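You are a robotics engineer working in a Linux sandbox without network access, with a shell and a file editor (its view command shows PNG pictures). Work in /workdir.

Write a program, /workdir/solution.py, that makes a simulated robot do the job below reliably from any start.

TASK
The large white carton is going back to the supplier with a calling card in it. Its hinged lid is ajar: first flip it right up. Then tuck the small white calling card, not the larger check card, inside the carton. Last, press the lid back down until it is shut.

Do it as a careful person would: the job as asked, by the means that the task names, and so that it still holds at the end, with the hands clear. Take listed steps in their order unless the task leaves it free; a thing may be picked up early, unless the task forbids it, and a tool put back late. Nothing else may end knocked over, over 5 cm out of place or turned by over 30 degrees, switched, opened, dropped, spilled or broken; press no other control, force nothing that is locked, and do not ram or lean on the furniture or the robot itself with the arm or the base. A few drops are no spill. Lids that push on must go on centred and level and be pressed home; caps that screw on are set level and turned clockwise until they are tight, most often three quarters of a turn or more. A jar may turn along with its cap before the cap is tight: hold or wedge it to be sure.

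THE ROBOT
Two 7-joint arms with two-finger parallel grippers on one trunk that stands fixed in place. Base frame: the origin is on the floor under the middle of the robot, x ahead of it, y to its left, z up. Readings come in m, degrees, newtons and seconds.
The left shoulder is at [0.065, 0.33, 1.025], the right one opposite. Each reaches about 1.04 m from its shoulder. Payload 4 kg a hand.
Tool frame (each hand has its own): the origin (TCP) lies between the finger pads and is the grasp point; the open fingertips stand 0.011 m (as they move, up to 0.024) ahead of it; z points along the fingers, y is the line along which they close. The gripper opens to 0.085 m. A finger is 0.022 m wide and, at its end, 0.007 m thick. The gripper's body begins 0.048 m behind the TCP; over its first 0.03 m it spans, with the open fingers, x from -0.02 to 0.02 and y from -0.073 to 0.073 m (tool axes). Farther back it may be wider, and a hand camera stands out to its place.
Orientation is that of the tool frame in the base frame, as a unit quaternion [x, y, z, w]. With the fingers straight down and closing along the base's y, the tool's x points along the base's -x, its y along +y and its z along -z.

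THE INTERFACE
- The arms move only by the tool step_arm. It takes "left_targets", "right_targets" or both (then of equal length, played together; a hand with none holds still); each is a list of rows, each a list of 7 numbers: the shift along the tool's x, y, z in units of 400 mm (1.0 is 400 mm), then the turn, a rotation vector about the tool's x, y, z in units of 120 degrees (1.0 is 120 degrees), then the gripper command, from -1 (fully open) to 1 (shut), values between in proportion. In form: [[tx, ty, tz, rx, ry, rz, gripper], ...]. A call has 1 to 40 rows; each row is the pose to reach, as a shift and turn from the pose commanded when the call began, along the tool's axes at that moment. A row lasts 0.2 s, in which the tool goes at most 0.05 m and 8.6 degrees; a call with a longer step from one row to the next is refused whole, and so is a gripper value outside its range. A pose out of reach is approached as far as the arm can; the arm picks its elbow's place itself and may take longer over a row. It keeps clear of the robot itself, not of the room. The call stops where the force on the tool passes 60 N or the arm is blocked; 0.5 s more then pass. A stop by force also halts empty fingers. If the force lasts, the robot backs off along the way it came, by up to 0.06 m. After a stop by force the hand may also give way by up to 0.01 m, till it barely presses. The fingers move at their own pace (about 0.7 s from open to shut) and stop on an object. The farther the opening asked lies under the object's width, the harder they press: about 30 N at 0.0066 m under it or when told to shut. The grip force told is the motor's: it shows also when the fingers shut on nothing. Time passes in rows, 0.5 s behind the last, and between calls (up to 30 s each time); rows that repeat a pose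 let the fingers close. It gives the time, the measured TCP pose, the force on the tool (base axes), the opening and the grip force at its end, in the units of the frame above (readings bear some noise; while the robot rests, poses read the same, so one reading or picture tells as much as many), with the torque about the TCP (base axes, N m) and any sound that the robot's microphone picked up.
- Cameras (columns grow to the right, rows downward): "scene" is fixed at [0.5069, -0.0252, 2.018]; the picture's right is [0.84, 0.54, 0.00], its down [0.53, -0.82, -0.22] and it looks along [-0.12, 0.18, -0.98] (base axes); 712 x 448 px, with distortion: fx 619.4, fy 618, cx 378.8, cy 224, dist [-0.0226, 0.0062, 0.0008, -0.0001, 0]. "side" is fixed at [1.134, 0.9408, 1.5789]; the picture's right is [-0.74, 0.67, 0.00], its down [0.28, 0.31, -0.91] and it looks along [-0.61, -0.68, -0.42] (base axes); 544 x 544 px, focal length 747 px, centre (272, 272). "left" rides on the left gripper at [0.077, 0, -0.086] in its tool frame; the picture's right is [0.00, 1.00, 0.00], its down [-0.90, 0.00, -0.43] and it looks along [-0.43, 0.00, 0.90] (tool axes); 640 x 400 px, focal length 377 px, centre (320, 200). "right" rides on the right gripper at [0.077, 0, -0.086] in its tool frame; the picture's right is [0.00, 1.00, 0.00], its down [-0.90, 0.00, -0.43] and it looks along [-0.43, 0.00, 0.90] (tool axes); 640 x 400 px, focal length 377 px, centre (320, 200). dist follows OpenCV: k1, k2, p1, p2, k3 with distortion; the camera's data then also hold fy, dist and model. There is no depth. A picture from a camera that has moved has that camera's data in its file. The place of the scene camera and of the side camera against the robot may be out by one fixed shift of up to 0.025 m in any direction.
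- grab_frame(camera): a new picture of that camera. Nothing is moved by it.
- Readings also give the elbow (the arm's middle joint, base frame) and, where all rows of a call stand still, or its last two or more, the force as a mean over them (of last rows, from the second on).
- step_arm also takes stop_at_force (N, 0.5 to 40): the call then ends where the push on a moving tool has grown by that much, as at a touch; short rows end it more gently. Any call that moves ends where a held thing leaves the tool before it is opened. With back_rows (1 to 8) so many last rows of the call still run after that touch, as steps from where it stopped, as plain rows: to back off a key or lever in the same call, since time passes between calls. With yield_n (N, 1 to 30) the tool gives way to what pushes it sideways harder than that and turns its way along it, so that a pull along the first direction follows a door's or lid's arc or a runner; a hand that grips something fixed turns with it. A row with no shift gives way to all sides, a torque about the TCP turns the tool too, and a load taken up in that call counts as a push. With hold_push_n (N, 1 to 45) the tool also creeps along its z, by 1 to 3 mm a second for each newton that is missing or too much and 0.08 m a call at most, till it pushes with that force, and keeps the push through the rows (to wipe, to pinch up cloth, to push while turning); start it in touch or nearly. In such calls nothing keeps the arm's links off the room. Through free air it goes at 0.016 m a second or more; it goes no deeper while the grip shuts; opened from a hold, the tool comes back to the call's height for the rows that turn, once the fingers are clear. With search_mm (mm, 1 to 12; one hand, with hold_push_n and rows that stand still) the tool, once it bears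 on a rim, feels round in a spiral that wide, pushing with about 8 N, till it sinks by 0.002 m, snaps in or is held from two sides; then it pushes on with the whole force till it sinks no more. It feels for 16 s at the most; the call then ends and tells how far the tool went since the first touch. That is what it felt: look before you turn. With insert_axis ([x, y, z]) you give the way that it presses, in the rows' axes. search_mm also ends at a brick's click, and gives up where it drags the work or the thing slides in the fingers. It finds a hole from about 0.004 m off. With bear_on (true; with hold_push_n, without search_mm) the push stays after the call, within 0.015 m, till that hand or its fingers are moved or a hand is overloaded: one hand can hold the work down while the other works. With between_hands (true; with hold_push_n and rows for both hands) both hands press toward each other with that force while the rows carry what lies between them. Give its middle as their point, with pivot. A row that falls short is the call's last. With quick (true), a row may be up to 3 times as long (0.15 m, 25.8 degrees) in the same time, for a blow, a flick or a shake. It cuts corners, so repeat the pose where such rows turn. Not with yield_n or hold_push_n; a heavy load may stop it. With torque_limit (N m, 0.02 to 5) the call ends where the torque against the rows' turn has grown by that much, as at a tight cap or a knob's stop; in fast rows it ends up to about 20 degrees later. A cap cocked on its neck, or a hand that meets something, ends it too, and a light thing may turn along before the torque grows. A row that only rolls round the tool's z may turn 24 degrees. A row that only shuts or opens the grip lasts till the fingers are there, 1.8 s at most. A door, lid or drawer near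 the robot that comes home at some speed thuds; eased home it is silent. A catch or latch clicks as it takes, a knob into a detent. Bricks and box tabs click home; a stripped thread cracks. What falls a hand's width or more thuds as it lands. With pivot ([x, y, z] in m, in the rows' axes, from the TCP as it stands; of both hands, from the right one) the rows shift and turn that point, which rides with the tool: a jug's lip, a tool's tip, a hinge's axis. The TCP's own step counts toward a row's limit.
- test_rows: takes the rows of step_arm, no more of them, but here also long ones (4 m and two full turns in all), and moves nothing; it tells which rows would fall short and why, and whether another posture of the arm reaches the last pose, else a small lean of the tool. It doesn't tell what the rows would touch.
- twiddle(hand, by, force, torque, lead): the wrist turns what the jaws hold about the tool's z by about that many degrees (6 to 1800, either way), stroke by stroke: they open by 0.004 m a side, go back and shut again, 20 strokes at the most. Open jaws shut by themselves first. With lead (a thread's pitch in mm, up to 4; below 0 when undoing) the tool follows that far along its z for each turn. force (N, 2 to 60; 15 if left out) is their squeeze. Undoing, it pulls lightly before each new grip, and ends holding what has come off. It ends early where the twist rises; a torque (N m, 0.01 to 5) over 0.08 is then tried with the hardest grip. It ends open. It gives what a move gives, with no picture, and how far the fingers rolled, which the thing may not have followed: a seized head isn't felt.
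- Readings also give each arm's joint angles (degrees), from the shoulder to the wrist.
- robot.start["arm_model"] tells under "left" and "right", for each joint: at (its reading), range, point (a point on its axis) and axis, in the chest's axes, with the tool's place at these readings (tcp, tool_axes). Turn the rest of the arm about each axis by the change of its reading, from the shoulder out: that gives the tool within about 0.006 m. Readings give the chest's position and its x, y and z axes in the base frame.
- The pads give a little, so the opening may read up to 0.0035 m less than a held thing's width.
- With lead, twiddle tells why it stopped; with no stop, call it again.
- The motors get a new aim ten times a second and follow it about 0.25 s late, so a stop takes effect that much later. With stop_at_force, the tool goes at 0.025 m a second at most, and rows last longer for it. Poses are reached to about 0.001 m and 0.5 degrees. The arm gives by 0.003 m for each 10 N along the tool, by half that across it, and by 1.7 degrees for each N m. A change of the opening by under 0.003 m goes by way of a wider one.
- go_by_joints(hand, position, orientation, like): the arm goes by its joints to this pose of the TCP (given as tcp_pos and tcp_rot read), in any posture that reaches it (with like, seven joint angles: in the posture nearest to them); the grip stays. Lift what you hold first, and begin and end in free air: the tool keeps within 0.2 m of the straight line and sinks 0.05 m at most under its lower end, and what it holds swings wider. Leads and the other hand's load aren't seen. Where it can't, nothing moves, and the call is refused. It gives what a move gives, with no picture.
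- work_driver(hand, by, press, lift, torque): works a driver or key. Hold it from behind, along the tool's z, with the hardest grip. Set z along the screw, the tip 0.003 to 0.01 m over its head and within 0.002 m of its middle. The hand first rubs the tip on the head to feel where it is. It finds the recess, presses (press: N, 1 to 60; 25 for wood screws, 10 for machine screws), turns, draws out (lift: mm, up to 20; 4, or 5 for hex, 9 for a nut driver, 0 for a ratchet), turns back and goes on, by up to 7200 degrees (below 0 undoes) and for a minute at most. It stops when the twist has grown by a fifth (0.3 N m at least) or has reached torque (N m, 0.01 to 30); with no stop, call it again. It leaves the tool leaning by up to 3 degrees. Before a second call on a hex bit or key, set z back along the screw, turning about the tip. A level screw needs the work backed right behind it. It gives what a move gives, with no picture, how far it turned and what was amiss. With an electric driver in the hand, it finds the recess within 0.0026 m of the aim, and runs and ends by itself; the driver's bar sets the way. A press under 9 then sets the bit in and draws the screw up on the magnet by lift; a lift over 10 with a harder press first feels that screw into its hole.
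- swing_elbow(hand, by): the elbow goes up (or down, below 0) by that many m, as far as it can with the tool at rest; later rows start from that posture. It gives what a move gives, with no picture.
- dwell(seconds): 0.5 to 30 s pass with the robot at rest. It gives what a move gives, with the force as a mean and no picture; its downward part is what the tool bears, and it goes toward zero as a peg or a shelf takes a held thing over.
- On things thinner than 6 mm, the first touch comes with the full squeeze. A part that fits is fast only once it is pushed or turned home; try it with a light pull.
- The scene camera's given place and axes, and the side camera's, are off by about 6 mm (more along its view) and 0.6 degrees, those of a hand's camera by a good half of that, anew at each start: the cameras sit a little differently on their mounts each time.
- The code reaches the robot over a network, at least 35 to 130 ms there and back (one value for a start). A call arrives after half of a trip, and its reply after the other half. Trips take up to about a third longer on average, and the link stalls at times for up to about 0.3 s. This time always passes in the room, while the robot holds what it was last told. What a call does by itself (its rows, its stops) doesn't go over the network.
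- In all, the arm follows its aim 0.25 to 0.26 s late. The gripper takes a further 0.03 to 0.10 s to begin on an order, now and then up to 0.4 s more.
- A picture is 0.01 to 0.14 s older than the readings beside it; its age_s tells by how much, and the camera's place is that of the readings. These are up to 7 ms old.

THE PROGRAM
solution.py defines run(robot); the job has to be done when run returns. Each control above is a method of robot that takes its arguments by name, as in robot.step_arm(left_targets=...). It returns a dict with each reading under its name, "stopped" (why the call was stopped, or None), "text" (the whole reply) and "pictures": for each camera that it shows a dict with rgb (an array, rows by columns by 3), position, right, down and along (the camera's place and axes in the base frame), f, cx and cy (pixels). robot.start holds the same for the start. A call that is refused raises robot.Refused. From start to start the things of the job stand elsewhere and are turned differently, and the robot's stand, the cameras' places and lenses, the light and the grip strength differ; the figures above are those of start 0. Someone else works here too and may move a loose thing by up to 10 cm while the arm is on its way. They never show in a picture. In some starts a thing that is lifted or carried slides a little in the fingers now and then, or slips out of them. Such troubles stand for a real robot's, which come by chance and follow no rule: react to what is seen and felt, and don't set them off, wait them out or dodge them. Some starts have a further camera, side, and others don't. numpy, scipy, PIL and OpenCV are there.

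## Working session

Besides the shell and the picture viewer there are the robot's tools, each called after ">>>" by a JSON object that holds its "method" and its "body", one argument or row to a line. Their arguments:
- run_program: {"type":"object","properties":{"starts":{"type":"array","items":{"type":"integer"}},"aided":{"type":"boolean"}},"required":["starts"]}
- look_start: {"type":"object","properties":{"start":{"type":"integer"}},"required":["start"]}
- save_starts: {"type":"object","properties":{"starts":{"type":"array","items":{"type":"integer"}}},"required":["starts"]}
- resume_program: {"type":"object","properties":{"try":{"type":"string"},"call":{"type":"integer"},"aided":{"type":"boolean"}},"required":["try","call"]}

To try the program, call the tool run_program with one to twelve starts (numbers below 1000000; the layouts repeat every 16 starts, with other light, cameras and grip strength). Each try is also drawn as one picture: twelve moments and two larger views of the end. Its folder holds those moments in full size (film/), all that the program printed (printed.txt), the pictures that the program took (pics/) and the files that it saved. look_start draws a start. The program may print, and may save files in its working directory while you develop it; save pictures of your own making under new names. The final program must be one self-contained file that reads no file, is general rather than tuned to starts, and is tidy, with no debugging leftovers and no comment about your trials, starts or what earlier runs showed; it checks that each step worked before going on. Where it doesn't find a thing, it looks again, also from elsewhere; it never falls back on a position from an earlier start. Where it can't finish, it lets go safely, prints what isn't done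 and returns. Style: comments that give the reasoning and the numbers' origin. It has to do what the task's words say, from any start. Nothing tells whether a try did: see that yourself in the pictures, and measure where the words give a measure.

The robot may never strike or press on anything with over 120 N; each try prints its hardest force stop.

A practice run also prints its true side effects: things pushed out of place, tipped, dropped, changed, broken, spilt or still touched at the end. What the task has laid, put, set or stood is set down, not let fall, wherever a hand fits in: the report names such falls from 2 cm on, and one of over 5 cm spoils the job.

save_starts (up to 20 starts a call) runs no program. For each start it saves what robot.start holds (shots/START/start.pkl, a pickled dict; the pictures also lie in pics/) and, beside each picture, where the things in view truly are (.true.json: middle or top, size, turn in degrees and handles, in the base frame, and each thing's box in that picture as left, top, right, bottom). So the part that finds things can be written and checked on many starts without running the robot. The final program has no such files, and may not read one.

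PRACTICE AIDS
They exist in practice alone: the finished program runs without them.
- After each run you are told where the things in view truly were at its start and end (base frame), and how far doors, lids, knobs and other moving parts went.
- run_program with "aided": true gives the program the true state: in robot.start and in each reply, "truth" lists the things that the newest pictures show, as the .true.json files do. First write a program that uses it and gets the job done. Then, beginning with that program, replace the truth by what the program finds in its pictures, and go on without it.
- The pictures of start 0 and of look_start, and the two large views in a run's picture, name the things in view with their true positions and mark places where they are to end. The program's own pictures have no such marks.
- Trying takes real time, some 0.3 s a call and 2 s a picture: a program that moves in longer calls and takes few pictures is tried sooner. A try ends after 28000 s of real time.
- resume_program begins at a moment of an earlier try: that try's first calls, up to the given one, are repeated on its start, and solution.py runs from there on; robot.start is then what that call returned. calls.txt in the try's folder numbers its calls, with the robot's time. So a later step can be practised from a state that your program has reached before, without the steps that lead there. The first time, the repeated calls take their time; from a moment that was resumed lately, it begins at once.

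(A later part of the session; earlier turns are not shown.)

```bash
cd /workdir; cat dev/e_vision.py
```

```text
# --------------------------------------------------------------------------- seeing

BLUE = np.array([-0.5, -0.5, 1.0], np.float32)


def sample(image, pixels):
    pixels = np.asarray(pixels, np.float32)
    flat = cv2.remap(image, pixels.reshape(len(pixels), -1, 2), None, cv2.INTER_LINEAR,
                     borderMode=cv2.BORDER_REPLICATE)
    return flat.reshape(pixels.shape[:-1] + image.shape[2:])


class View:
    """A hand camera's picture, prepared for finding faint straight edges in it."""

    WAYS = 12

    def __init__(self, picture, pose, opening, mount):
        self.rgb, self.pose, self.opening = np.float32(picture["rgb"]), pose, opening
        self.focal = np.array([picture["f"], picture.get("fy", picture["f"])])
        self.centre = np.array([picture["cx"], picture["cy"]]) - 0.5
        if picture.get("dist") is not None:
            lens = np.column_stack([np.eye(3)[:, :2] * self.focal, [*self.centre, 1]])
            self.rgb = cv2.undistort(self.rgb, lens, np.array(picture["dist"], float))
        self.given = (np.array(picture["position"]),
                      np.column_stack([picture[k] for k in ("right", "down", "along")]))
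        # In the logarithm, an edge is as strong in the shade as in the light.
        self.tone = cv2.GaussianBlur(np.log(self.rgb.mean(2) + 15), (0, 0), 0.7)
        lit = self.tone >= np.median(self.tone)
        self.grain = max(np.median(np.abs(np.gradient(self.tone, axis=0))[lit]), 0.0012)
        self.place(mount)

    def place(self, mount):
        """Put the camera where it truly sits, and mark the pixels that the fingers leave free."""
        position, axes = self.pose
        self.eye = self.given[0] + axes @ mount.values[:3]
        self.axes = turn(axes @ mount.values[3:]) @ self.given[1]
        self.free, self.hints = np.zeros(self.tone.shape, np.uint8), {}
        self.free[3:-3, 3:-3] = 1
        for side, ball in itertools.product((1, -1), SHUT_HAND):
            if side * ball[1] >= 0:
                spread = self.opening * np.array([0, side / 2, (OPEN_TIP - TIP) / OPEN])
                centre = position + axes @ (ball[:3] + spread)
                radius = 1.15 * ball[3] * self.focal[0] / ((centre - self.eye) @ self.axes[:, 2])
                cv2.circle(self.free, self.project(centre).astype(int).tolist(), int(radius) + 4, 0, -1)

    def of_fingers(self):
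        """The same picture in the tool's axes, from the given place, with nothing masked."""
        view, (position, axes) = copy.copy(self), self.pose
        view.eye, view.axes = axes.T @ (self.given[0] - position), axes.T @ self.given[1]
        view.free = np.pad(np.ones_like(self.free)[3:-3, 3:-3], 3)
        return view

    def project(self, points):
        local = (points - self.eye) @ self.axes
        return self.centre + self.focal * local[..., :2] / np.maximum(local[..., 2:], 0.001)

    def on_table(self, pixels):
        """Where the pixels' rays meet the table's plane; far off for those that rise."""
        rays = np.column_stack([(pixels - self.centre) / self.focal, np.ones(len(pixels))]) @ self.axes.T
        return self.eye + rays * (TABLE_Z - self.eye[2]) / np.minimum(rays[:, 2:], -0.001)

    def cell(self, pixels):
        """Rows and columns of the pixels; those outside go to the picture's masked border."""
        height, width = self.tone.shape
        return (np.clip(pixels[..., 1] + 0.5, 0, height - 1).astype(int),
                np.clip(pixels[..., 0] + 0.5, 0, width - 1).astype(int))

    def shows(self, pixels):
        return self.free[self.cell(pixels)] > 0

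    def edginess(self):
        """[way, row, column]: how surely, from 0 to 1, a sharp edge runs there in that way."""
        u, v = np.meshgrid(*[np.arange(-11, 12.0)] * 2)
        steps = []
        for angle in np.arange(self.WAYS) * math.pi / self.WAYS:
            cos, sin = math.cos(angle), math.sin(angle)
            along, across = u * cos + v * sin, v * cos - u * sin
            sharp, soft = (across * np.exp(-(across / s) ** 2 / 2 - (along / 4.5) ** 2 / 2) for s in (1.0, 3.0))
            # The difference is blind to an even slope, as of a soft shadow.
            kernel = sharp / (sharp * across).sum() - soft / (soft * across).sum()
            steps.append(np.abs(cv2.filter2D(self.tone, -1, kernel)))
        steps = np.array(steps)
        # Speckle and texture answer in every way; an edge only in its own.
        others = cv2.blur(steps.mean(0), (5, 5))
        return steps ** 2 / (steps ** 2 + (0.9 * self.grain) ** 2 + (1.2 * others) ** 2)

    def tint(self):
        """[row, column, colour]: the logarithm of each colour's share, the table's being 0."""
        logs = cv2.GaussianBlur(np.log(self.rgb + 15), (0, 0), 1.0)
        tint = logs - logs.mean(2, keepdims=True)
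        return tint - np.median(tint[self.tone >= np.median(self.tone)], axis=0)

    def busy(self):
        """From 0 to 1: how unlike plain white card the picture is there."""
        rough = cv2.blur(np.abs(self.tone - cv2.GaussianBlur(self.tone, (0, 0), 2)), (5, 5))
        return np.clip(np.maximum((rough - 2 * self.grain) / 0.012, 8 * (np.abs(self.tint).max(2) - 0.1)), 0, 1)

    def hint(self, slack):
        """[way, row, column]: how much an edge expected within slack pixels speaks for a guess."""
        if slack not in self.hints:
            disc = cv2.getStructuringElement(cv2.MORPH_ELLIPSE, (2 * slack + 1,) * 2)
            near = np.array([cv2.dilate(way * self.free, disc) for way in self.edginess])
            # Where edges abound, as on the wire rack, finding one says little.
            self.hints[slack] = (near - cv2.blur(near.mean(0), (25, 25)) - 0.08) * self.free
        return self.hints[slack]

    def way(self, tangents):
        return np.round(np.arctan2(tangents[:, 1], tangents[:, 0]) * self.WAYS / math.pi).astype(int) % self.WAYS

    def trace(self, shape, spacing=6, anywhere=False):
        """Points, every so many pixels, on those edges of a shape that face the camera."""
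        edges = shape.edges()
        lengths = np.linalg.norm(np.diff(self.project(edges), axis=1)[:, 0], axis=1)
        counts = np.minimum(lengths // spacing, 60).astype(int)
        edge = np.repeat(np.arange(len(edges)), counts)
        share = ((np.arange(len(edge)) - (np.cumsum(counts) - counts)[edge] + 1) / (counts[edge] + 1))[:, None]
        run = edges[edge, 1] - edges[edge, 0]
        points = edges[edge, 0] + share * run
        pixels = self.project(points)
        tangents = self.project(points + 0.001 * run) - pixels
        tangents /= np.linalg.norm(tangents, axis=1, keepdims=True) + 1e-12
        seen = (self.shows(pixels) | anywhere) & ~shape.hidden(self.eye, points)
        return Trace(*(a[seen] for a in (edge, share, points, pixels, tangents, tangents[:, ::-1] * [-1, 1])))

    def snap(self, trace, reach):
        """The nearest clear edge across each traced point: its pixel, and how clear it is."""
        offsets = np.arange(-reach - 2, reach + 2.1, 0.5)
        grid = (trace.pixels[:, None, None] + offsets[:, None, None] * trace.normals[:, None, None]
                + np.arange(-4.5, 5, 1.5)[:, None] * trace.tangents[:, None, None])
        slopes = np.gradient(sample(self.tone, grid), 0.5, axis=1)
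        strength = np.abs(slopes.mean(2))
        clarity = strength / (strength + 1.5 * self.grain + slopes.std(2))
        mid = strength[:, 1:-1]
        peak = (mid > strength[:, :-2]) & (mid >= strength[:, 2:]) & (np.abs(offsets[1:-1]) <= reach)
        merit = peak * clarity[:, 1:-1] ** 2 * np.exp(-(offsets[1:-1] / reach) ** 2)
        rows, best = np.arange(len(grid)), merit.argmax(1) + 1
        before, top, after = (strength[rows, best + k] for k in (-1, 0, 1))
        offset = offsets[best] + 0.25 * np.clip((after - before) / (2 * top - before - after + 1e-9), -1, 1)
        return trace.pixels + offset[:, None] * trace.normals, clarity[rows, best] * (merit.max(1) > 0)


Trace = collections.namedtuple("Trace", "edge share points pixels tangents normals")


def evidence(shape, views, slack, spacing=8, shifts=np.zeros((1, 3))):
    """How much the pictures speak for a shape, at each of some shifts from where it is."""
    total = np.zeros(len(shifts))
    for view in views:
        trace = view.trace(shape, spacing, anywhere=True)
        cells = view.cell(view.project(trace.points + shifts[:, None]))
        total += spacing * view.hint(slack)[(view.way(trace.tangents), *cells)].sum(1)
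        # A face seen at a grazing angle is all edges, so it cannot be asked to look plain.
        plain, normal = shape.plain()
        sight = plain - view.eye
        plain = plain[np.abs(sight @ normal) > 0.4 * np.linalg.norm(sight, axis=1)]
        cells = view.cell(view.project(plain[~shape.hidden(view.eye, plain)] + shifts[:, None]))
        total -= 25 * (view.busy[cells] * view.free[cells]).sum(1)
    return total


def search(shape, views, xs, ys, yaws, slack, count):
    """The likeliest few of the shape's places on a grid, no two alike."""
    scores = np.zeros((len(yaws), len(xs), len(ys)))
    # Within a tile of the grid, the same edges face the camera.
    tiles = [np.array_split(np.arange(len(a)), math.ceil(np.ptp(a) / 0.13)) for a in (xs, ys)]
    for i, j in itertools.product(*tiles):
        places = np.stack(np.meshgrid(xs[i], ys[j], 0.0, indexing="ij"), -1).reshape(-1, 3)
        middle = places.mean(0)
        for k, yaw in enumerate(yaws):
            guess = shape.moved([*middle[:2], yaw, *shape.values[3:]])
            scores[k][np.ix_(i, j)] = evidence(guess, views, slack, 4 + 2 * slack, places - middle).reshape(len(i), -1)
    peaks = np.argwhere(scores == maximum_filter(scores, 5))
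    peaks = peaks[np.argsort(-scores[tuple(peaks.T)])[:count]]
    return [shape.moved([xs[i], ys[j], yaws[k], *shape.values[3:]]) for k, i, j in peaks]


def fit(shape, views, leeway, reaches=(10, 6, 3, 2)):
    """Move a shape until its edges lie on the pictures'; leeway is how far each value may be out."""
    first, leeway = shape.values, np.array(leeway)
    for reach in reaches:
        traces = [(view, view.trace(shape)) for view in views]
        matches = [(view, trace, *view.snap(trace, reach)) for view, trace in traces if len(trace.edge)]

        def misfit(change):
            edges, parts = shape.moved(first + change * leeway).edges(), []
            for view, trace, targets, clarity in matches:
                pixels = view.project(edges[trace.edge, 0] * (1 - trace.share) + edges[trace.edge, 1] * trace.share)
                miss = ((pixels - targets) * trace.normals).sum(1) / (reach / 3)
                # Cauchy's loss, so that points caught by another edge pull but little.
                parts.append(clarity ** 2 * np.sign(miss) * np.sqrt(np.log1p(miss ** 2)))
            return np.concatenate(parts + [0.5 * change])

        change = least_squares(misfit, (shape.values - first) / leeway, xtol=0.01, ftol=0.001).x
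        shape = shape.moved(first + change * leeway)
    return shape


def support(shape, views):
    """For each edge of a shape, the length in pixels that shows, and that found in the pictures."""
    shown, found = np.zeros((2, len(shape.edges())))
    for view in views:
        trace = view.trace(shape, 4)
        cells = view.cell(trace.pixels + np.array([-1, 0, 1])[:, None, None] * trace.normals)
        np.add.at(shown, trace.edge, 4)
        np.add.at(found, trace.edge, 4 * (view.edginess[(view.way(trace.tangents), *cells)].max(0) > 0.4))
    return shown, found


def find_mount(views):
    """How the camera sits, from the open finger pads in its pictures; None if they are not made out."""
    views = [view.of_fingers() for view in views]
    steps = np.arange(-0.015, 0.0151, 0.001)
    shifts = np.array(list(itertools.product(steps, steps, steps[::2])))
    best = shifts[evidence(Mount(), views, 2, shifts=-shifts).argmax()]
    mount = fit(Mount(*best), views, [0.004] * 3 + [0.006] * 3, reaches=(5, 4, 3, 2))
    shown, found = support(mount, views)
    return mount if found.sum() > 0.85 * shown.sum() else None


def find_edge(views):
    """The table's front edge, where the pale top ends against the dark floor; None if unseen."""
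    def steps(edge):
        found = []
        for view in views:
            points = view.trace(edge).points
            near, far = (view.tone[view.cell(view.project(points + d * edge.inward))]
                         - view.tone[view.cell(view.project(points - d * edge.inward))] for d in (0.005, 0.025))
            found.append(np.minimum(near, far))
        return np.concatenate(found)

    guesses = [Edge(x, slope) for x in np.arange(0.3, 0.62, 0.005) for slope in np.arange(-0.12, 0.121, 0.02)]
    edge = fit(max(guesses, key=lambda guess: np.clip(steps(guess) - 0.2, -0.2, 0.2).sum()), views, [0.01, 0.03])
    return edge if (steps(edge) > 0.2).sum() > 30 else None


def borne_out(shape, views):
    """The share of a shape's edges in view that the pictures have, and their length in pixels."""
    shown, found = support(shape, views)
    return (found.sum() + 30) / (shown.sum() + 30), shown.sum()


def find_carton(views, edge, lid):
    """The carton anywhere on the table's front, and whether it is beyond doubt; None if unseen."""
    guesses = search(Carton(0, 0, 0, lid), views, edge.x0 + np.arange(0.02, 0.4, 0.01),
                     np.arange(-0.55, 0.6, 0.01), np.radians(np.arange(0, 360, 10)), 6, 8)
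    guesses = [fit(guess, views, [0.02, 0.02, 0.2, 0.1]) for guess in guesses]
    scores = [evidence(guess, views, 1)[0] for guess in guesses]
    best = guesses[np.argmax(scores)]
    share, length = borne_out(best, views)
    if share < 0.8 or length < 500:
        return None
    # From above, the carton looks much the same when turned end for end.
    rival = fit(Carton(*best.values + [0, 0, math.pi, 0]), views, [0.02, 0.02, 0.2, 0.1])
    rivals = [evidence(guess, views, 1)[0] for guess in guesses + [rival] if guess.distance(best) > 0.03]
    return best, max(scores) - max(rivals) > 250


def nearby(shape, views, reach, turns):
    """The best guess within reach of where a shape was, and turned by one of these degrees."""
    steps = np.linspace(-reach, reach, 13)
    shifts = np.array(list(itertools.product(steps, steps, [0])))
    guesses = [shape.moved([*shape.values[:2], shape.yaw + math.radians(t), *shape.values[3:]]) for t in turns]
    scores = np.array([evidence(guess, views, 4, 8, shifts) for guess in guesses])
    k, i = np.unravel_index(scores.argmax(), scores.shape)
    return shape.moved([*guesses[k].values[:2] + shifts[i, :2], *guesses[k].values[2:]])


def track_carton(carton, views, lid_touched):
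    """The carton near where it was; a lid that was touched may stand at any angle."""
    def settle(guess):
        if lid_touched:
            guesses = [Carton(*guess.values[:3], lid) for lid in np.radians(np.arange(0, 155, 2.5))]
            guess = max(guesses, key=lambda guess: evidence(guess, views, 4)[0])
        return fit(guess, views, [0.002, 0.002, 0.02, 0.1 if lid_touched else 0.015])

    still = settle(carton)
    shifted = settle(nearby(still, views, 0.02, range(-12, 13, 3)))
    # A picture of one corner fits many places, so a shift has to be clearly the better.
    return shifted if evidence(shifted, views, 1)[0] > evidence(still, views, 1)[0] + 40 else still


def stripes(view):
    """Guesses of the card from the blue bars in a picture that could be its stripe."""
    blue = view.tint @ BLUE * view.free
    # The stripe is 0.1 to 0.2 bluer than the card, which itself differs with the light.
    for level in (0.06, 0.1, 0.14, 0.18, 0.23):
        labels = cv2.connectedComponents(np.uint8(blue > level))[1]
        areas = np.bincount(labels.ravel())
        for label in np.flatnonzero((areas > 25) & (areas < 5000)):
            points = view.on_table(np.argwhere(labels == label)[:, ::-1])[:, :2]
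            middle, size, degrees = cv2.minAreaRect(np.float32(points))
            if 0.025 < max(size) < CARD_L + 0.012 and 0.003 < min(size) < 0.014:
                yaw = math.radians(degrees + 90 * (size[1] > size[0]))
                # A short bar may be either end of a stripe that is partly hidden.
                for way, end in itertools.product((yaw, yaw + math.pi), (-1, 1)):
                    shift = (end * (CARD_L - max(size)) / 2 * heading(way)
                             - np.mean(STRIPE) * heading(way + math.pi / 2))
                    yield Card(*(middle + shift[:2]), way)


def blueness(card, views):
    """How much bluer the card is along its stripe than beside it, in the view that shows it best."""
    lines = np.array([[[x, y, 0] for x in np.linspace(-0.026, 0.026, 9)]
                      for y in (np.mean(STRIPE), STRIPE[0] - 0.005, STRIPE[1] + 0.0025)])
    steps = [0.0]
    for view in views:
        pixels = view.project(card.centre + lines @ card.axes)
        blue, seen = view.tint[view.cell(pixels)] @ BLUE, view.shows(pixels).all(0)
        if seen.sum() >= 5:
            steps.append(np.percentile((blue[0] - blue[1:].mean(0))[seen], 25))
    return max(steps)


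def best_card(guesses, views):
    """The best of the guesses, fitted, if the pictures show its outline; else None."""
    guesses = sorted(guesses, key=lambda card: -evidence(card, views, 3, 4)[0])[:6]
    cards = [fit(guess, views, [0.005, 0.005, 0.1], (5, 3, 2)) for guess in guesses]
    for card in sorted(cards, key=lambda card: -evidence(card, views, 1, 4)[0]):
        shown, found = support(card, views)
        sides = ((found > 0.5 * shown) & (found >= 12))[:4].sum()
        if card.face_up and sides >= 2 and found.sum() > 0.7 * shown.sum() and blueness(card, views) > 0.06:
            return card
        if not card.face_up and sides >= 3 and found.sum() > 0.8 * shown.sum():
            return card
    return None


def striped_card(views, edge):
    """The card lying face up on the front of the table; None if unseen."""
    return best_card([guess for view in views for guess in stripes(view)
                      if -0.01 < edge.depth(guess.centre) < 0.45 and abs(guess.centre[1]) < 0.8
                      and blueness(guess, [view]) > 0.04], views)


def blank_card(view, edge, wanted):
    """The card lying face down in a picture, at a place that is wanted; None if unseen."""
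    middle = view.on_table(view.centre[None] - [0, 50])[0]
    reach = 0.9 * np.linalg.norm(middle - view.eye)
    guesses = search(Card(0, 0, 0, False), [view], edge.x0 + np.arange(0, 0.4, 0.004),
                     middle[1] + np.arange(-reach, reach, 0.004), np.radians(np.arange(0, 180, 9)), 4, 40)
    return best_card([guess for guess in guesses if wanted(guess.centre)], [view])


def holds_card(view):
    """Whether a card juts from the shut fingers: the camera sees it edge on, as a thin line."""
    position, axes = view.pose
    zs = np.linspace(TIP + 0.007, TIP + 0.03, 24)
    for y, slant in itertools.product(np.arange(-0.0016, 0.0017, 0.0002), np.arange(-0.06, 0.061, 0.01)):
        line = np.column_stack([np.full(len(zs), CARD_W / 2), y + slant * (zs - TIP), zs])
        pixels = view.project(position + line @ axes.T)
        left, middle, right = sample(view.tone, pixels + np.array([[[-3, 0]], [[0, 0]], [[3, 0]]]))
        ridge = np.maximum(middle - np.maximum(left, right), np.minimum(left, right) - middle)
        if np.percentile(ridge, 40) > 0.025:
            return True
    return False


def floor_marks(view, carton):
    """How sharply the picture changes over the carton's floor, in cells of 1 mm in its own axes."""
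    xs, ys = np.meshgrid(np.arange(-0.065, 0.065, 0.001), np.arange(-0.036, 0.036, 0.001))
    points = carton.at(xs[..., None], ys[..., None], 0.025)
    tone = sample(view.tone, view.project(points))
    return np.abs(cv2.GaussianBlur(tone, (0, 0), 0.7) - cv2.GaussianBlur(tone, (0, 0), 2))


class Ground:
    """A plan of the table's front, for leading the card round whatever stands on it."""

    CELL, SHAPE = 0.01, (48, 161)

    def __init__(self, views, edge, carton):
        self.edge = edge
        cells = np.array(list(np.ndindex(*self.SHAPE, 1)))
        self.points = [edge.x0 - 0.02, -0.8, TABLE_Z] + self.CELL * cells
        votes, seen = np.zeros((2, len(self.points)))
        for view in views:
            pixels = view.project(self.points + 0.01 * UP)
            shown = view.shows(pixels) & ~carton.hidden(view.eye, self.points + 0.01 * UP)
            votes += shown * cv2.dilate(view.busy, np.ones((7, 7)))[view.cell(pixels)]
            seen += shown
        # A thing hides different cells from each side, but its own from all sides.
        taken = (votes > 0.75 * seen) & (edge.depth(self.points) > 0.04) & (carton.beside(self.points) > 0.02)
        # Thin lines are markings on the table, or the outline of the carton's lid.
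        self.taken = self.points[binary_opening(taken.reshape(self.SHAPE), np.ones((3, 3))).ravel()]

    def clear(self, card):
        """The card's own print is no clutter."""
        self.taken = self.taken[np.linalg.norm(self.taken - card.centre, axis=1) > 0.045]

    def beside(self, points):
        """How far points are from the nearest clutter, seen from above."""
        return cdist(points[:, :2], self.taken[:, :2]).min(1, initial=1.0)

    def toll(self, points, carton):
        """By how much a metre of sliding counts more at these points than on the open table."""
        # The card's corners are 0.036 from its middle; the upright hand needs twice that room.
        tight = np.minimum(self.beside(points) + 0.008, carton.beside(points))
        overhead = cdist(points[:, :2], carton.balls[:, :2]).min(1)
        return (400 * np.maximum(0.042 - tight, 0) + 60 * np.maximum(0.07 - overhead, 0)
                + 400 * np.maximum(0.03 - self.edge.depth(points), 0))

    def routes(self, start, carton):
        """A function that gives for any goal the cost and the corners of the best way from start."""
        number = np.arange(len(self.points)).reshape(self.SHAPE)
        inner, toll = number[2:-2, 2:-2].ravel(), self.toll(self.points, carton)
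        moves = [i * self.SHAPE[1] + j for i, j in itertools.product(range(-2, 3), repeat=2) if math.gcd(i, j) == 1]
        a, b = np.repeat(inner, len(moves)), (inner[:, None] + moves).ravel()
        lengths = np.linalg.norm(self.points[a] - self.points[b], axis=1) * (1 + (toll[a] + toll[b]) / 2)

        def cell(point):
            return inner[cdist([point], self.points[inner]).argmin()]

        costs, before = dijkstra(csr_array((lengths, (a, b)), shape=(number.size,) * 2),
                                 indices=cell(start), return_predecessors=True)

        def route(goal):
            chain = [cell(goal)]
            while before[chain[-1]] >= 0:
                chain.append(before[chain[-1]])
            line = np.float32(self.points[chain[::-1], :2])
            corners = cv2.approxPolyDP(line, 0.012, False)[1:-1, 0]
            return costs[chain[0]], [start, *(np.r_[corner, TABLE_Z] for corner in corners), goal]

        return route
```

```bash
cd /workdir; sed -n 1,340p dev/f_job.py
```

```text
# --------------------------------------------------------------------------- getting about

class Plan:
    """One way of doing a move: the hand, its poses, what speaks against it, and how it was made."""

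    def __init__(self, hand, poses, cost, way=None):
        self.hand, self.poses, self.cost, self.way = hand, poses, cost, way
        self.joints = self.merit = None


def other(hand):
    return HANDS[1 - HANDS.index(hand)]


class Mover:
    """Chooses among plans by what the arms can reach, and brings an arm to a plan's first pose."""

    REST = np.array([-30.0, -10, 0, 90, 0, 100, 0])   # drawn in, turned outward, fingers down
    EASY = 18   # comfort beyond this is worth little

    def __init__(self, robot):
        self.body = Body(robot)
        self.edge = Edge(0.35, 0.0)   # until it is seen, the table is taken to begin at the trunk
        self.carton = None
        self.barred = {hand: np.zeros((0, 7)) for hand in HANDS}   # postures that have failed

    def room(self, hand, idle_joints, lid=True):
        """The room for one arm, with the other in the given posture."""
        idle = self.body.arms[other(hand)]
        balls = [idle.column, idle.forward(idle_joints, np.vstack([idle.HAND, idle.FINGERS]))[2]]
        if self.carton:
            balls.append(self.carton.balls if lid else self.carton.walls)
        else:
            # A carton that has not been found may stand anywhere along the table's front.
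            balls.append([[self.edge.x0 + x, y, TABLE_Z + 0.08, 0.09]
                          for x in (0.09, 0.2) for y in np.arange(-0.5, 0.55, 0.07)])
        return Room(self.edge.x0, balls)

    def rank(self, plans, keep, lid=True):
        """The best few plans that can be followed, each with the posture to begin in."""
        rooms, good = {hand: self.room(hand, self.REST, lid) for hand in HANDS}, []
        for plan in sorted(plans, key=lambda plan: plan.cost):
            if len(good) == keep and good[-1].merit > self.EASY + 3 - plan.cost:
                break
            joints, comfort = self.body.arms[plan.hand].follow(plan.poses, rooms[plan.hand])
            fresh = cdist(joints, self.barred[plan.hand], "chebyshev").min(1, initial=99) > 8
            far = np.abs(joints - self.body.joints(plan.hand)).sum(1)
            merit = np.minimum(comfort, self.EASY) + 0.1 * np.minimum(comfort, 40) - far / 150
            merit = np.where((comfort > 2) & fresh, merit - plan.cost, -np.inf)
            if np.isfinite(merit.max()):
                plan.joints, plan.merit = joints[merit.argmax()], merit.max()
                good = sorted(good + [plan], key=lambda plan: -plan.merit)[:keep]
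        return good

    def travel(self, hand, pose, joints):
        self.body.travel(hand, pose, joints, self.room(hand, self.body.joints(other(hand))))

    def rest(self, hand):
        if np.abs(self.body.joints(hand) - self.REST)[:6].max() > 20:
            joints = np.r_[self.REST[:6], np.clip(self.body.joints(hand)[6], -90, 90)]
            self.travel(hand, self.body.arms[hand].forward(joints)[:2], joints)

    def bar(self, plan):
        self.barred[plan.hand] = np.vstack([self.barred[plan.hand], plan.joints])

    def begin(self, plans, what, lid=True):
        """Go to the first pose of the best plan that the robot, too, says it can follow."""
        plans = [plan for plan in plans if self.body.holding in (None, plan.hand)]
        for _ in range(8):
            best = self.rank(plans, 1, lid)
            if not best:
                break
            plan, holding = best[0], self.body.holding
            self.rest(other(plan.hand))
            try:
                self.travel(plan.hand, plan.poses[0], plan.joints)
                if len(plan.poses) == 1 or self.body.reaches(plan.hand, plan.poses[1:]):
                    return plan
            except Hitch:
                if holding != self.body.holding:
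                    raise
            self.bar(plan)
        raise Hitch(f"no arm can reach {what}")


# --------------------------------------------------------------------------- looking

class Looker(Mover):
    """Keeps track of where the table's edge, the carton and the card are."""

    def __init__(self, robot):
        super().__init__(robot)
        self.mounts = dict.fromkeys(HANDS, Mount())
        self.ground = self.card = None
        self.lid = AJAR             # the lid's angle when it was last seen
        self.lid_touched = False    # ... and whether it may have turned since
        self.card_place = None      # where the card was last seen or held
        self.doubt = 0.85           # a carton borne out less than this has been moved

    def view(self, hand):
        picture = self.body.picture(hand)
        return View(picture, self.body.pose(hand), self.body.opening[hand], self.mounts[hand])

    def look(self, target, eyes, tops=range(0, 360, 45), hands=HANDS):
        """A picture of target from one of some (eye, cost), its top toward one of these degrees."""
        plans = [Plan(hand, [view_pose(eye, target, heading(math.radians(top)))], cost)
                 for (eye, cost), top, hand in itertools.product(eyes, tops, hands)]
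        front = np.vstack([Arm.FINGERS, HELD_CARD] if self.body.holding else [Arm.FINGERS])
        plans = [plan for plan in plans if not self.carton or self.carton.gap(riding(plan.poses, front)) > 0.01]
        return self.view(self.begin(plans, "a place to look from").hand)

    def look_over(self, hand, inner):
        """One of each hand's two pictures of the table's front: from its outer side, or the middle."""
        side = 1 if hand == "left" else -1
        if inner:
            eye, target = [self.edge.x0 + 0.06, 0.04 * side, 1.38], [self.edge.x0 + 0.16, 0.1 * side]
        else:
            eye, target = [0.55, 0.36 * side, 1.42], [0.63, 0.2 * side]
        eyes = [(np.add(eye, [dx, 0, -dz]), 80 * (dx + dz)) for dx in (0, 0.05) for dz in (0, 0.05)]
        return self.look(np.r_[target, TABLE_Z], eyes, tops=[0], hands=[hand])

    def sweep(self):
        """Pictures of the table's front from every side that can be had, one by one."""
        for hand, inner in itertools.product(HANDS, (False, True)):
            with contextlib.suppress(Hitch):
                yield self.look_over(hand, inner)

    def survey(self):
        """Find how the cameras sit, the table's edge, the clutter, the carton and the card."""
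        views = []
        for hand in HANDS:
            self.body.grip(hand, OPEN)
            own = []
            for inner in (False, True):
                own.append(self.look_over(hand, inner))
                self.edge = find_edge(views + own) or self.edge
            # The mounts are out by up to 0.01 m, more than the touches can bear.
            mount = find_mount(own) or find_mount(own[:1]) or find_mount(own[1:])
            if mount is None:
                raise Hitch(f"the {hand} camera does not make out its own fingers")
            self.mounts[hand] = mount
            for view in own:
                view.place(mount)
            views += own
        edge = find_edge(views)
        if edge is None:
            raise Hitch("the table's edge is not to be seen")
        self.edge = edge
        self.locate_carton(views)
        self.ground = Ground(views, self.edge, self.carton)
        self.note_card(striped_card(views, self.edge))

    # ---- the carton

    def look_at_carton(self, carton, bearing):
        """A slanting picture of the carton, if it can be had from so many degrees off its front."""
        target = carton.at(0, 0.02 * (carton.lid > math.pi / 2), 0.09)
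        eyes = [(target + 0.33 * (math.cos(rise) * heading(carton.yaw + math.radians(way - 90)) + math.sin(rise) * UP),
                 abs(math.degrees(wrap(math.radians(abs(way) - bearing)))) / 10 + 10 * rise)
                for way in range(-165, 180, 30) for rise in np.radians([35, 55])]
        return self.look(target, eyes)

    def locate_carton(self, views=()):
        """Search the table for the carton, with more pictures until there is no doubt."""
        self.carton, sweep = None, self.sweep()
        views = list(views or itertools.islice(sweep, 2))
        lids = [self.lid] + [lid for lid in (AJAR, RIGHT_UP, math.pi / 2) if abs(lid - self.lid) > 0.25]
        for bearing in (60, 120) * 4:
            # Only the last pictures count: older ones may be from before somebody moved it.
            finds = (find_carton(views[-4:], self.edge, lid) for lid in lids)
            carton, sure = next((find for find in finds if find), (None, False))
            if sure:
                self.carton, self.lid = carton, carton.lid
                return
            views.append(self.look_at_carton(carton, bearing) if carton else next(sweep, None))
            if views[-1] is None:
                break
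        raise Hitch("the carton is not to be seen")

    def see_carton(self, view):
        """Follow the carton, and its lid if that was touched, in a picture from close by."""
        carton = track_carton(self.carton, [view], self.lid_touched)
        share, length = borne_out(carton, [view])
        if share < self.doubt:
            # Should it turn out not to have moved, a poor picture must not stop the work for ever.
            self.carton, self.doubt = None, self.doubt - 0.07
            raise Hitch("the carton is not where it was")
        if length > 400:
            moved = carton.distance(self.carton)
            self.carton, self.lid = carton, carton.lid
            self.lid_touched &= support(carton, [view])[1][Carton.LID_EDGES].sum() < 200
            if moved > 0.025:
                raise Hitch("the carton has moved")

    def expect_lid(self, lid):
        self.carton, self.lid, self.lid_touched = Carton(*self.carton.values[:3], lid), lid, True

    def need_carton(self):
        """Make sure that the carton's place and its lid's angle are known."""
        if self.carton is None:
            self.locate_carton()
        if self.lid_touched:
            self.see_carton(self.look_at_carton(self.carton, 105 if self.lid > math.pi / 2 else 45))

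    def look_inside(self):
        eyes = [(self.carton.at(0, -0.01, height), 100 * abs(height - 0.33)) for height in (0.31, 0.33, 0.35)]
        view = self.look(self.carton.foot, eyes)
        self.see_carton(view)
        return floor_marks(view, self.carton)

    # ---- the card

    def note_card(self, card):
        self.card = card
        if card:
            self.card_place = card.centre
            self.ground.clear(card)
        return card

    def card_in(self, view, reach=np.inf):
        """The card, either face up, in one picture and within reach of its last place; or None."""
        def wanted(point):
            return (self.carton.beside(point[None])[0] > 0.012
                    and (self.card_place is None or np.linalg.norm(point - self.card_place) < reach))

        card = striped_card([view], self.edge)
        return card if card and wanted(card.centre) else blank_card(view, self.edge, wanted)

    def look_for_card(self, place, bearings):
        """Pictures of a place on the table from above and from each of these sides, one by one."""
        for bearing in (None, *bearings):
            aside = 0 * UP if bearing is None else 0.2 * heading(math.radians(bearing))
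            eyes = [(place + aside + [x, 0, z], 60 * abs(x) + 60 * (z - 0.3))
                    for x in (0, -0.05, 0.05) for z in (0.3, 0.36)]
            with contextlib.suppress(Hitch):
                yield self.look(place, eyes)

    def locate_card(self, far):
        """Search for the card round its last place or, if far, all along the table."""
        if far:
            places = [self.edge.at(y) + 0.12 * self.edge.inward for y in np.arange(-0.45, 0.5, 0.18)]
            views = itertools.chain(self.sweep(), *(self.look_for_card(place, (90, -90)) for place in places))
        else:
            views = self.look_for_card(self.card_place, (90, -90, 180)) if self.card_place is not None else ()
        return any(self.note_card(self.card_in(view)) for view in views)

    def see_card(self, hand, away):
        """Follow the card from just over it; if the fingers hide it, from farther away too."""
        for step in (0, 0.07):
            if step:
                self.body.shift(hand, step * away)
            view = self.view(hand)
            card = None
            if not self.card.face_up:
                card = best_card([self.card, nearby(self.card, [view], 0.018, range(-30, 31, 6))], [view])
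            card = card or self.card_in(view, 0.15)
            if card:
                return self.note_card(card)
        self.card = None
        raise Hitch("the card is not where it was")


# --------------------------------------------------------------------------- the job

class Job(Looker):
    ENTRY = 0.015          # how far the fingertips go in under the lid's side edge
    LID_RADIUS = 0.079     # the fingers (0.022 wide) then stay short of the tuck flap
    CARD_INSIDE = 0.0075   # the card's middle stays this far inside the table's edge
    STAGE = 0.033          # it is lined up this much farther in, where all of it lies on the table
    CARD_AHEAD = TIP + CARD_L / 2 + CARD_INSIDE + 0.002   # its far end from the pinching TCP

    def __init__(self, robot):
        super().__init__(robot)
        self.empty = None   # the marks on the carton's floor before the card went in
        self.felt_in = False   # whether the card was felt to stand on that floor

    # ---- the lid

    def lid_path(self, end, skew, tilt, side, opening):
        """Poses for the shut fingertips: outside, ready, in under the lid, round the hinge, out."""
        carton = self.carton
        level = turn(skew * UP) @ (-end * carton.ex)
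        axes = tool_axes(level * math.cos(tilt) - UP * math.sin(tilt), side * np.cross(UP, level))

        def tip(degrees, inside, radius=self.LID_RADIUS):
            return by_tip(carton.round_hinge(end * (CARTON_L / 2 - inside), radius, math.radians(degrees)), axes)

        # The lid runs about 7 degrees ahead of the fingertips' middle, by their half thickness.
        if not opening:
            first, last, radius = min(172, math.degrees(carton.lid) + 32), 28, self.LID_RADIUS
        elif carton.lid > math.radians(45):
            first, last, radius = math.degrees(carton.lid) - 30, 137, self.LID_RADIUS
        else:
            # The gap is tallest near the front; there the tips' lower corner just clears the rim.
            first, last, radius = math.degrees(math.asin((0.0025 + 0.007 * math.cos(tilt)) / 0.084)), 137, 0.084
        ready = tip(first, -0.03, radius)
        arc = [tip(a, self.ENTRY) for a in np.linspace(first, last, 2 + int(abs(last - first) / 6))[1:]]
        back = last - math.copysign(16, last - first)
        away = tip(back, -0.03)
        return [(ready[0] - 0.04 * level + 0.06 * UP, axes), ready, tip(first, self.ENTRY, radius), *arc,
                tip(back, self.ENTRY), away, (away[0] - 0.04 * level + 0.05 * UP, axes)]

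    def turn_lid(self, opening):
        """Lead the lid round its hinge, right up or back to ajar."""
        body, plans = self.body, []
        for end, skew, tilt, side in itertools.product((1, -1), (0, -18, 18), (30, 38, 45), (1, -1)):
            way = (end, math.radians(skew), math.radians(tilt), side, opening)
            # A flatter hand along the hinge fits the gap best; a camera in front sees into it.
            cost = abs(skew) / 6 + (tilt - 30) / 4 + (end != side)
            plans += [Plan(hand, self.lid_path(*way), cost, way) for hand in HANDS]
        plan = self.begin(plans, "the lid", lid=False)
        hand, outward = plan.hand, plan.way[0] * self.carton.ex
        body.grip(hand, 0.0)
        with body.way_out(hand, 0.05 * outward, 0.08 * UP):
            self.see_carton(self.view(hand))
            body.move(hand, self.lid_path(*plan.way)[1:2], step=0.02)
            self.see_carton(self.view(hand))
            path = self.lid_path(*plan.way)
            body.move(hand, path[1:2])
            body.move(hand, path[2:3], step=0.006)
            self.expect_lid(RIGHT_UP if opening else AJAR)
            body.move(hand, path[3:-3], step=0.01)
            body.move(hand, path[-3:], step=0.02)
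            self.see_carton(self.view(hand))
        self.need_carton()

    def open_lid(self):
        self.need_carton()
        if self.lid < math.radians(135):
            self.turn_lid(opening=True)
        if self.lid < math.radians(135):
            raise Hitch("the lid is not right up")
        if self.empty is None:
            self.empty = self.look_inside()

    def leans(self, hand, point, angles):
        """Rotation vectors that lean a downward hand's wrist toward its shoulder, with a cost."""
        outward = unit((point - self.body.arms[hand].shoulder) * [1, 1, 0])
```

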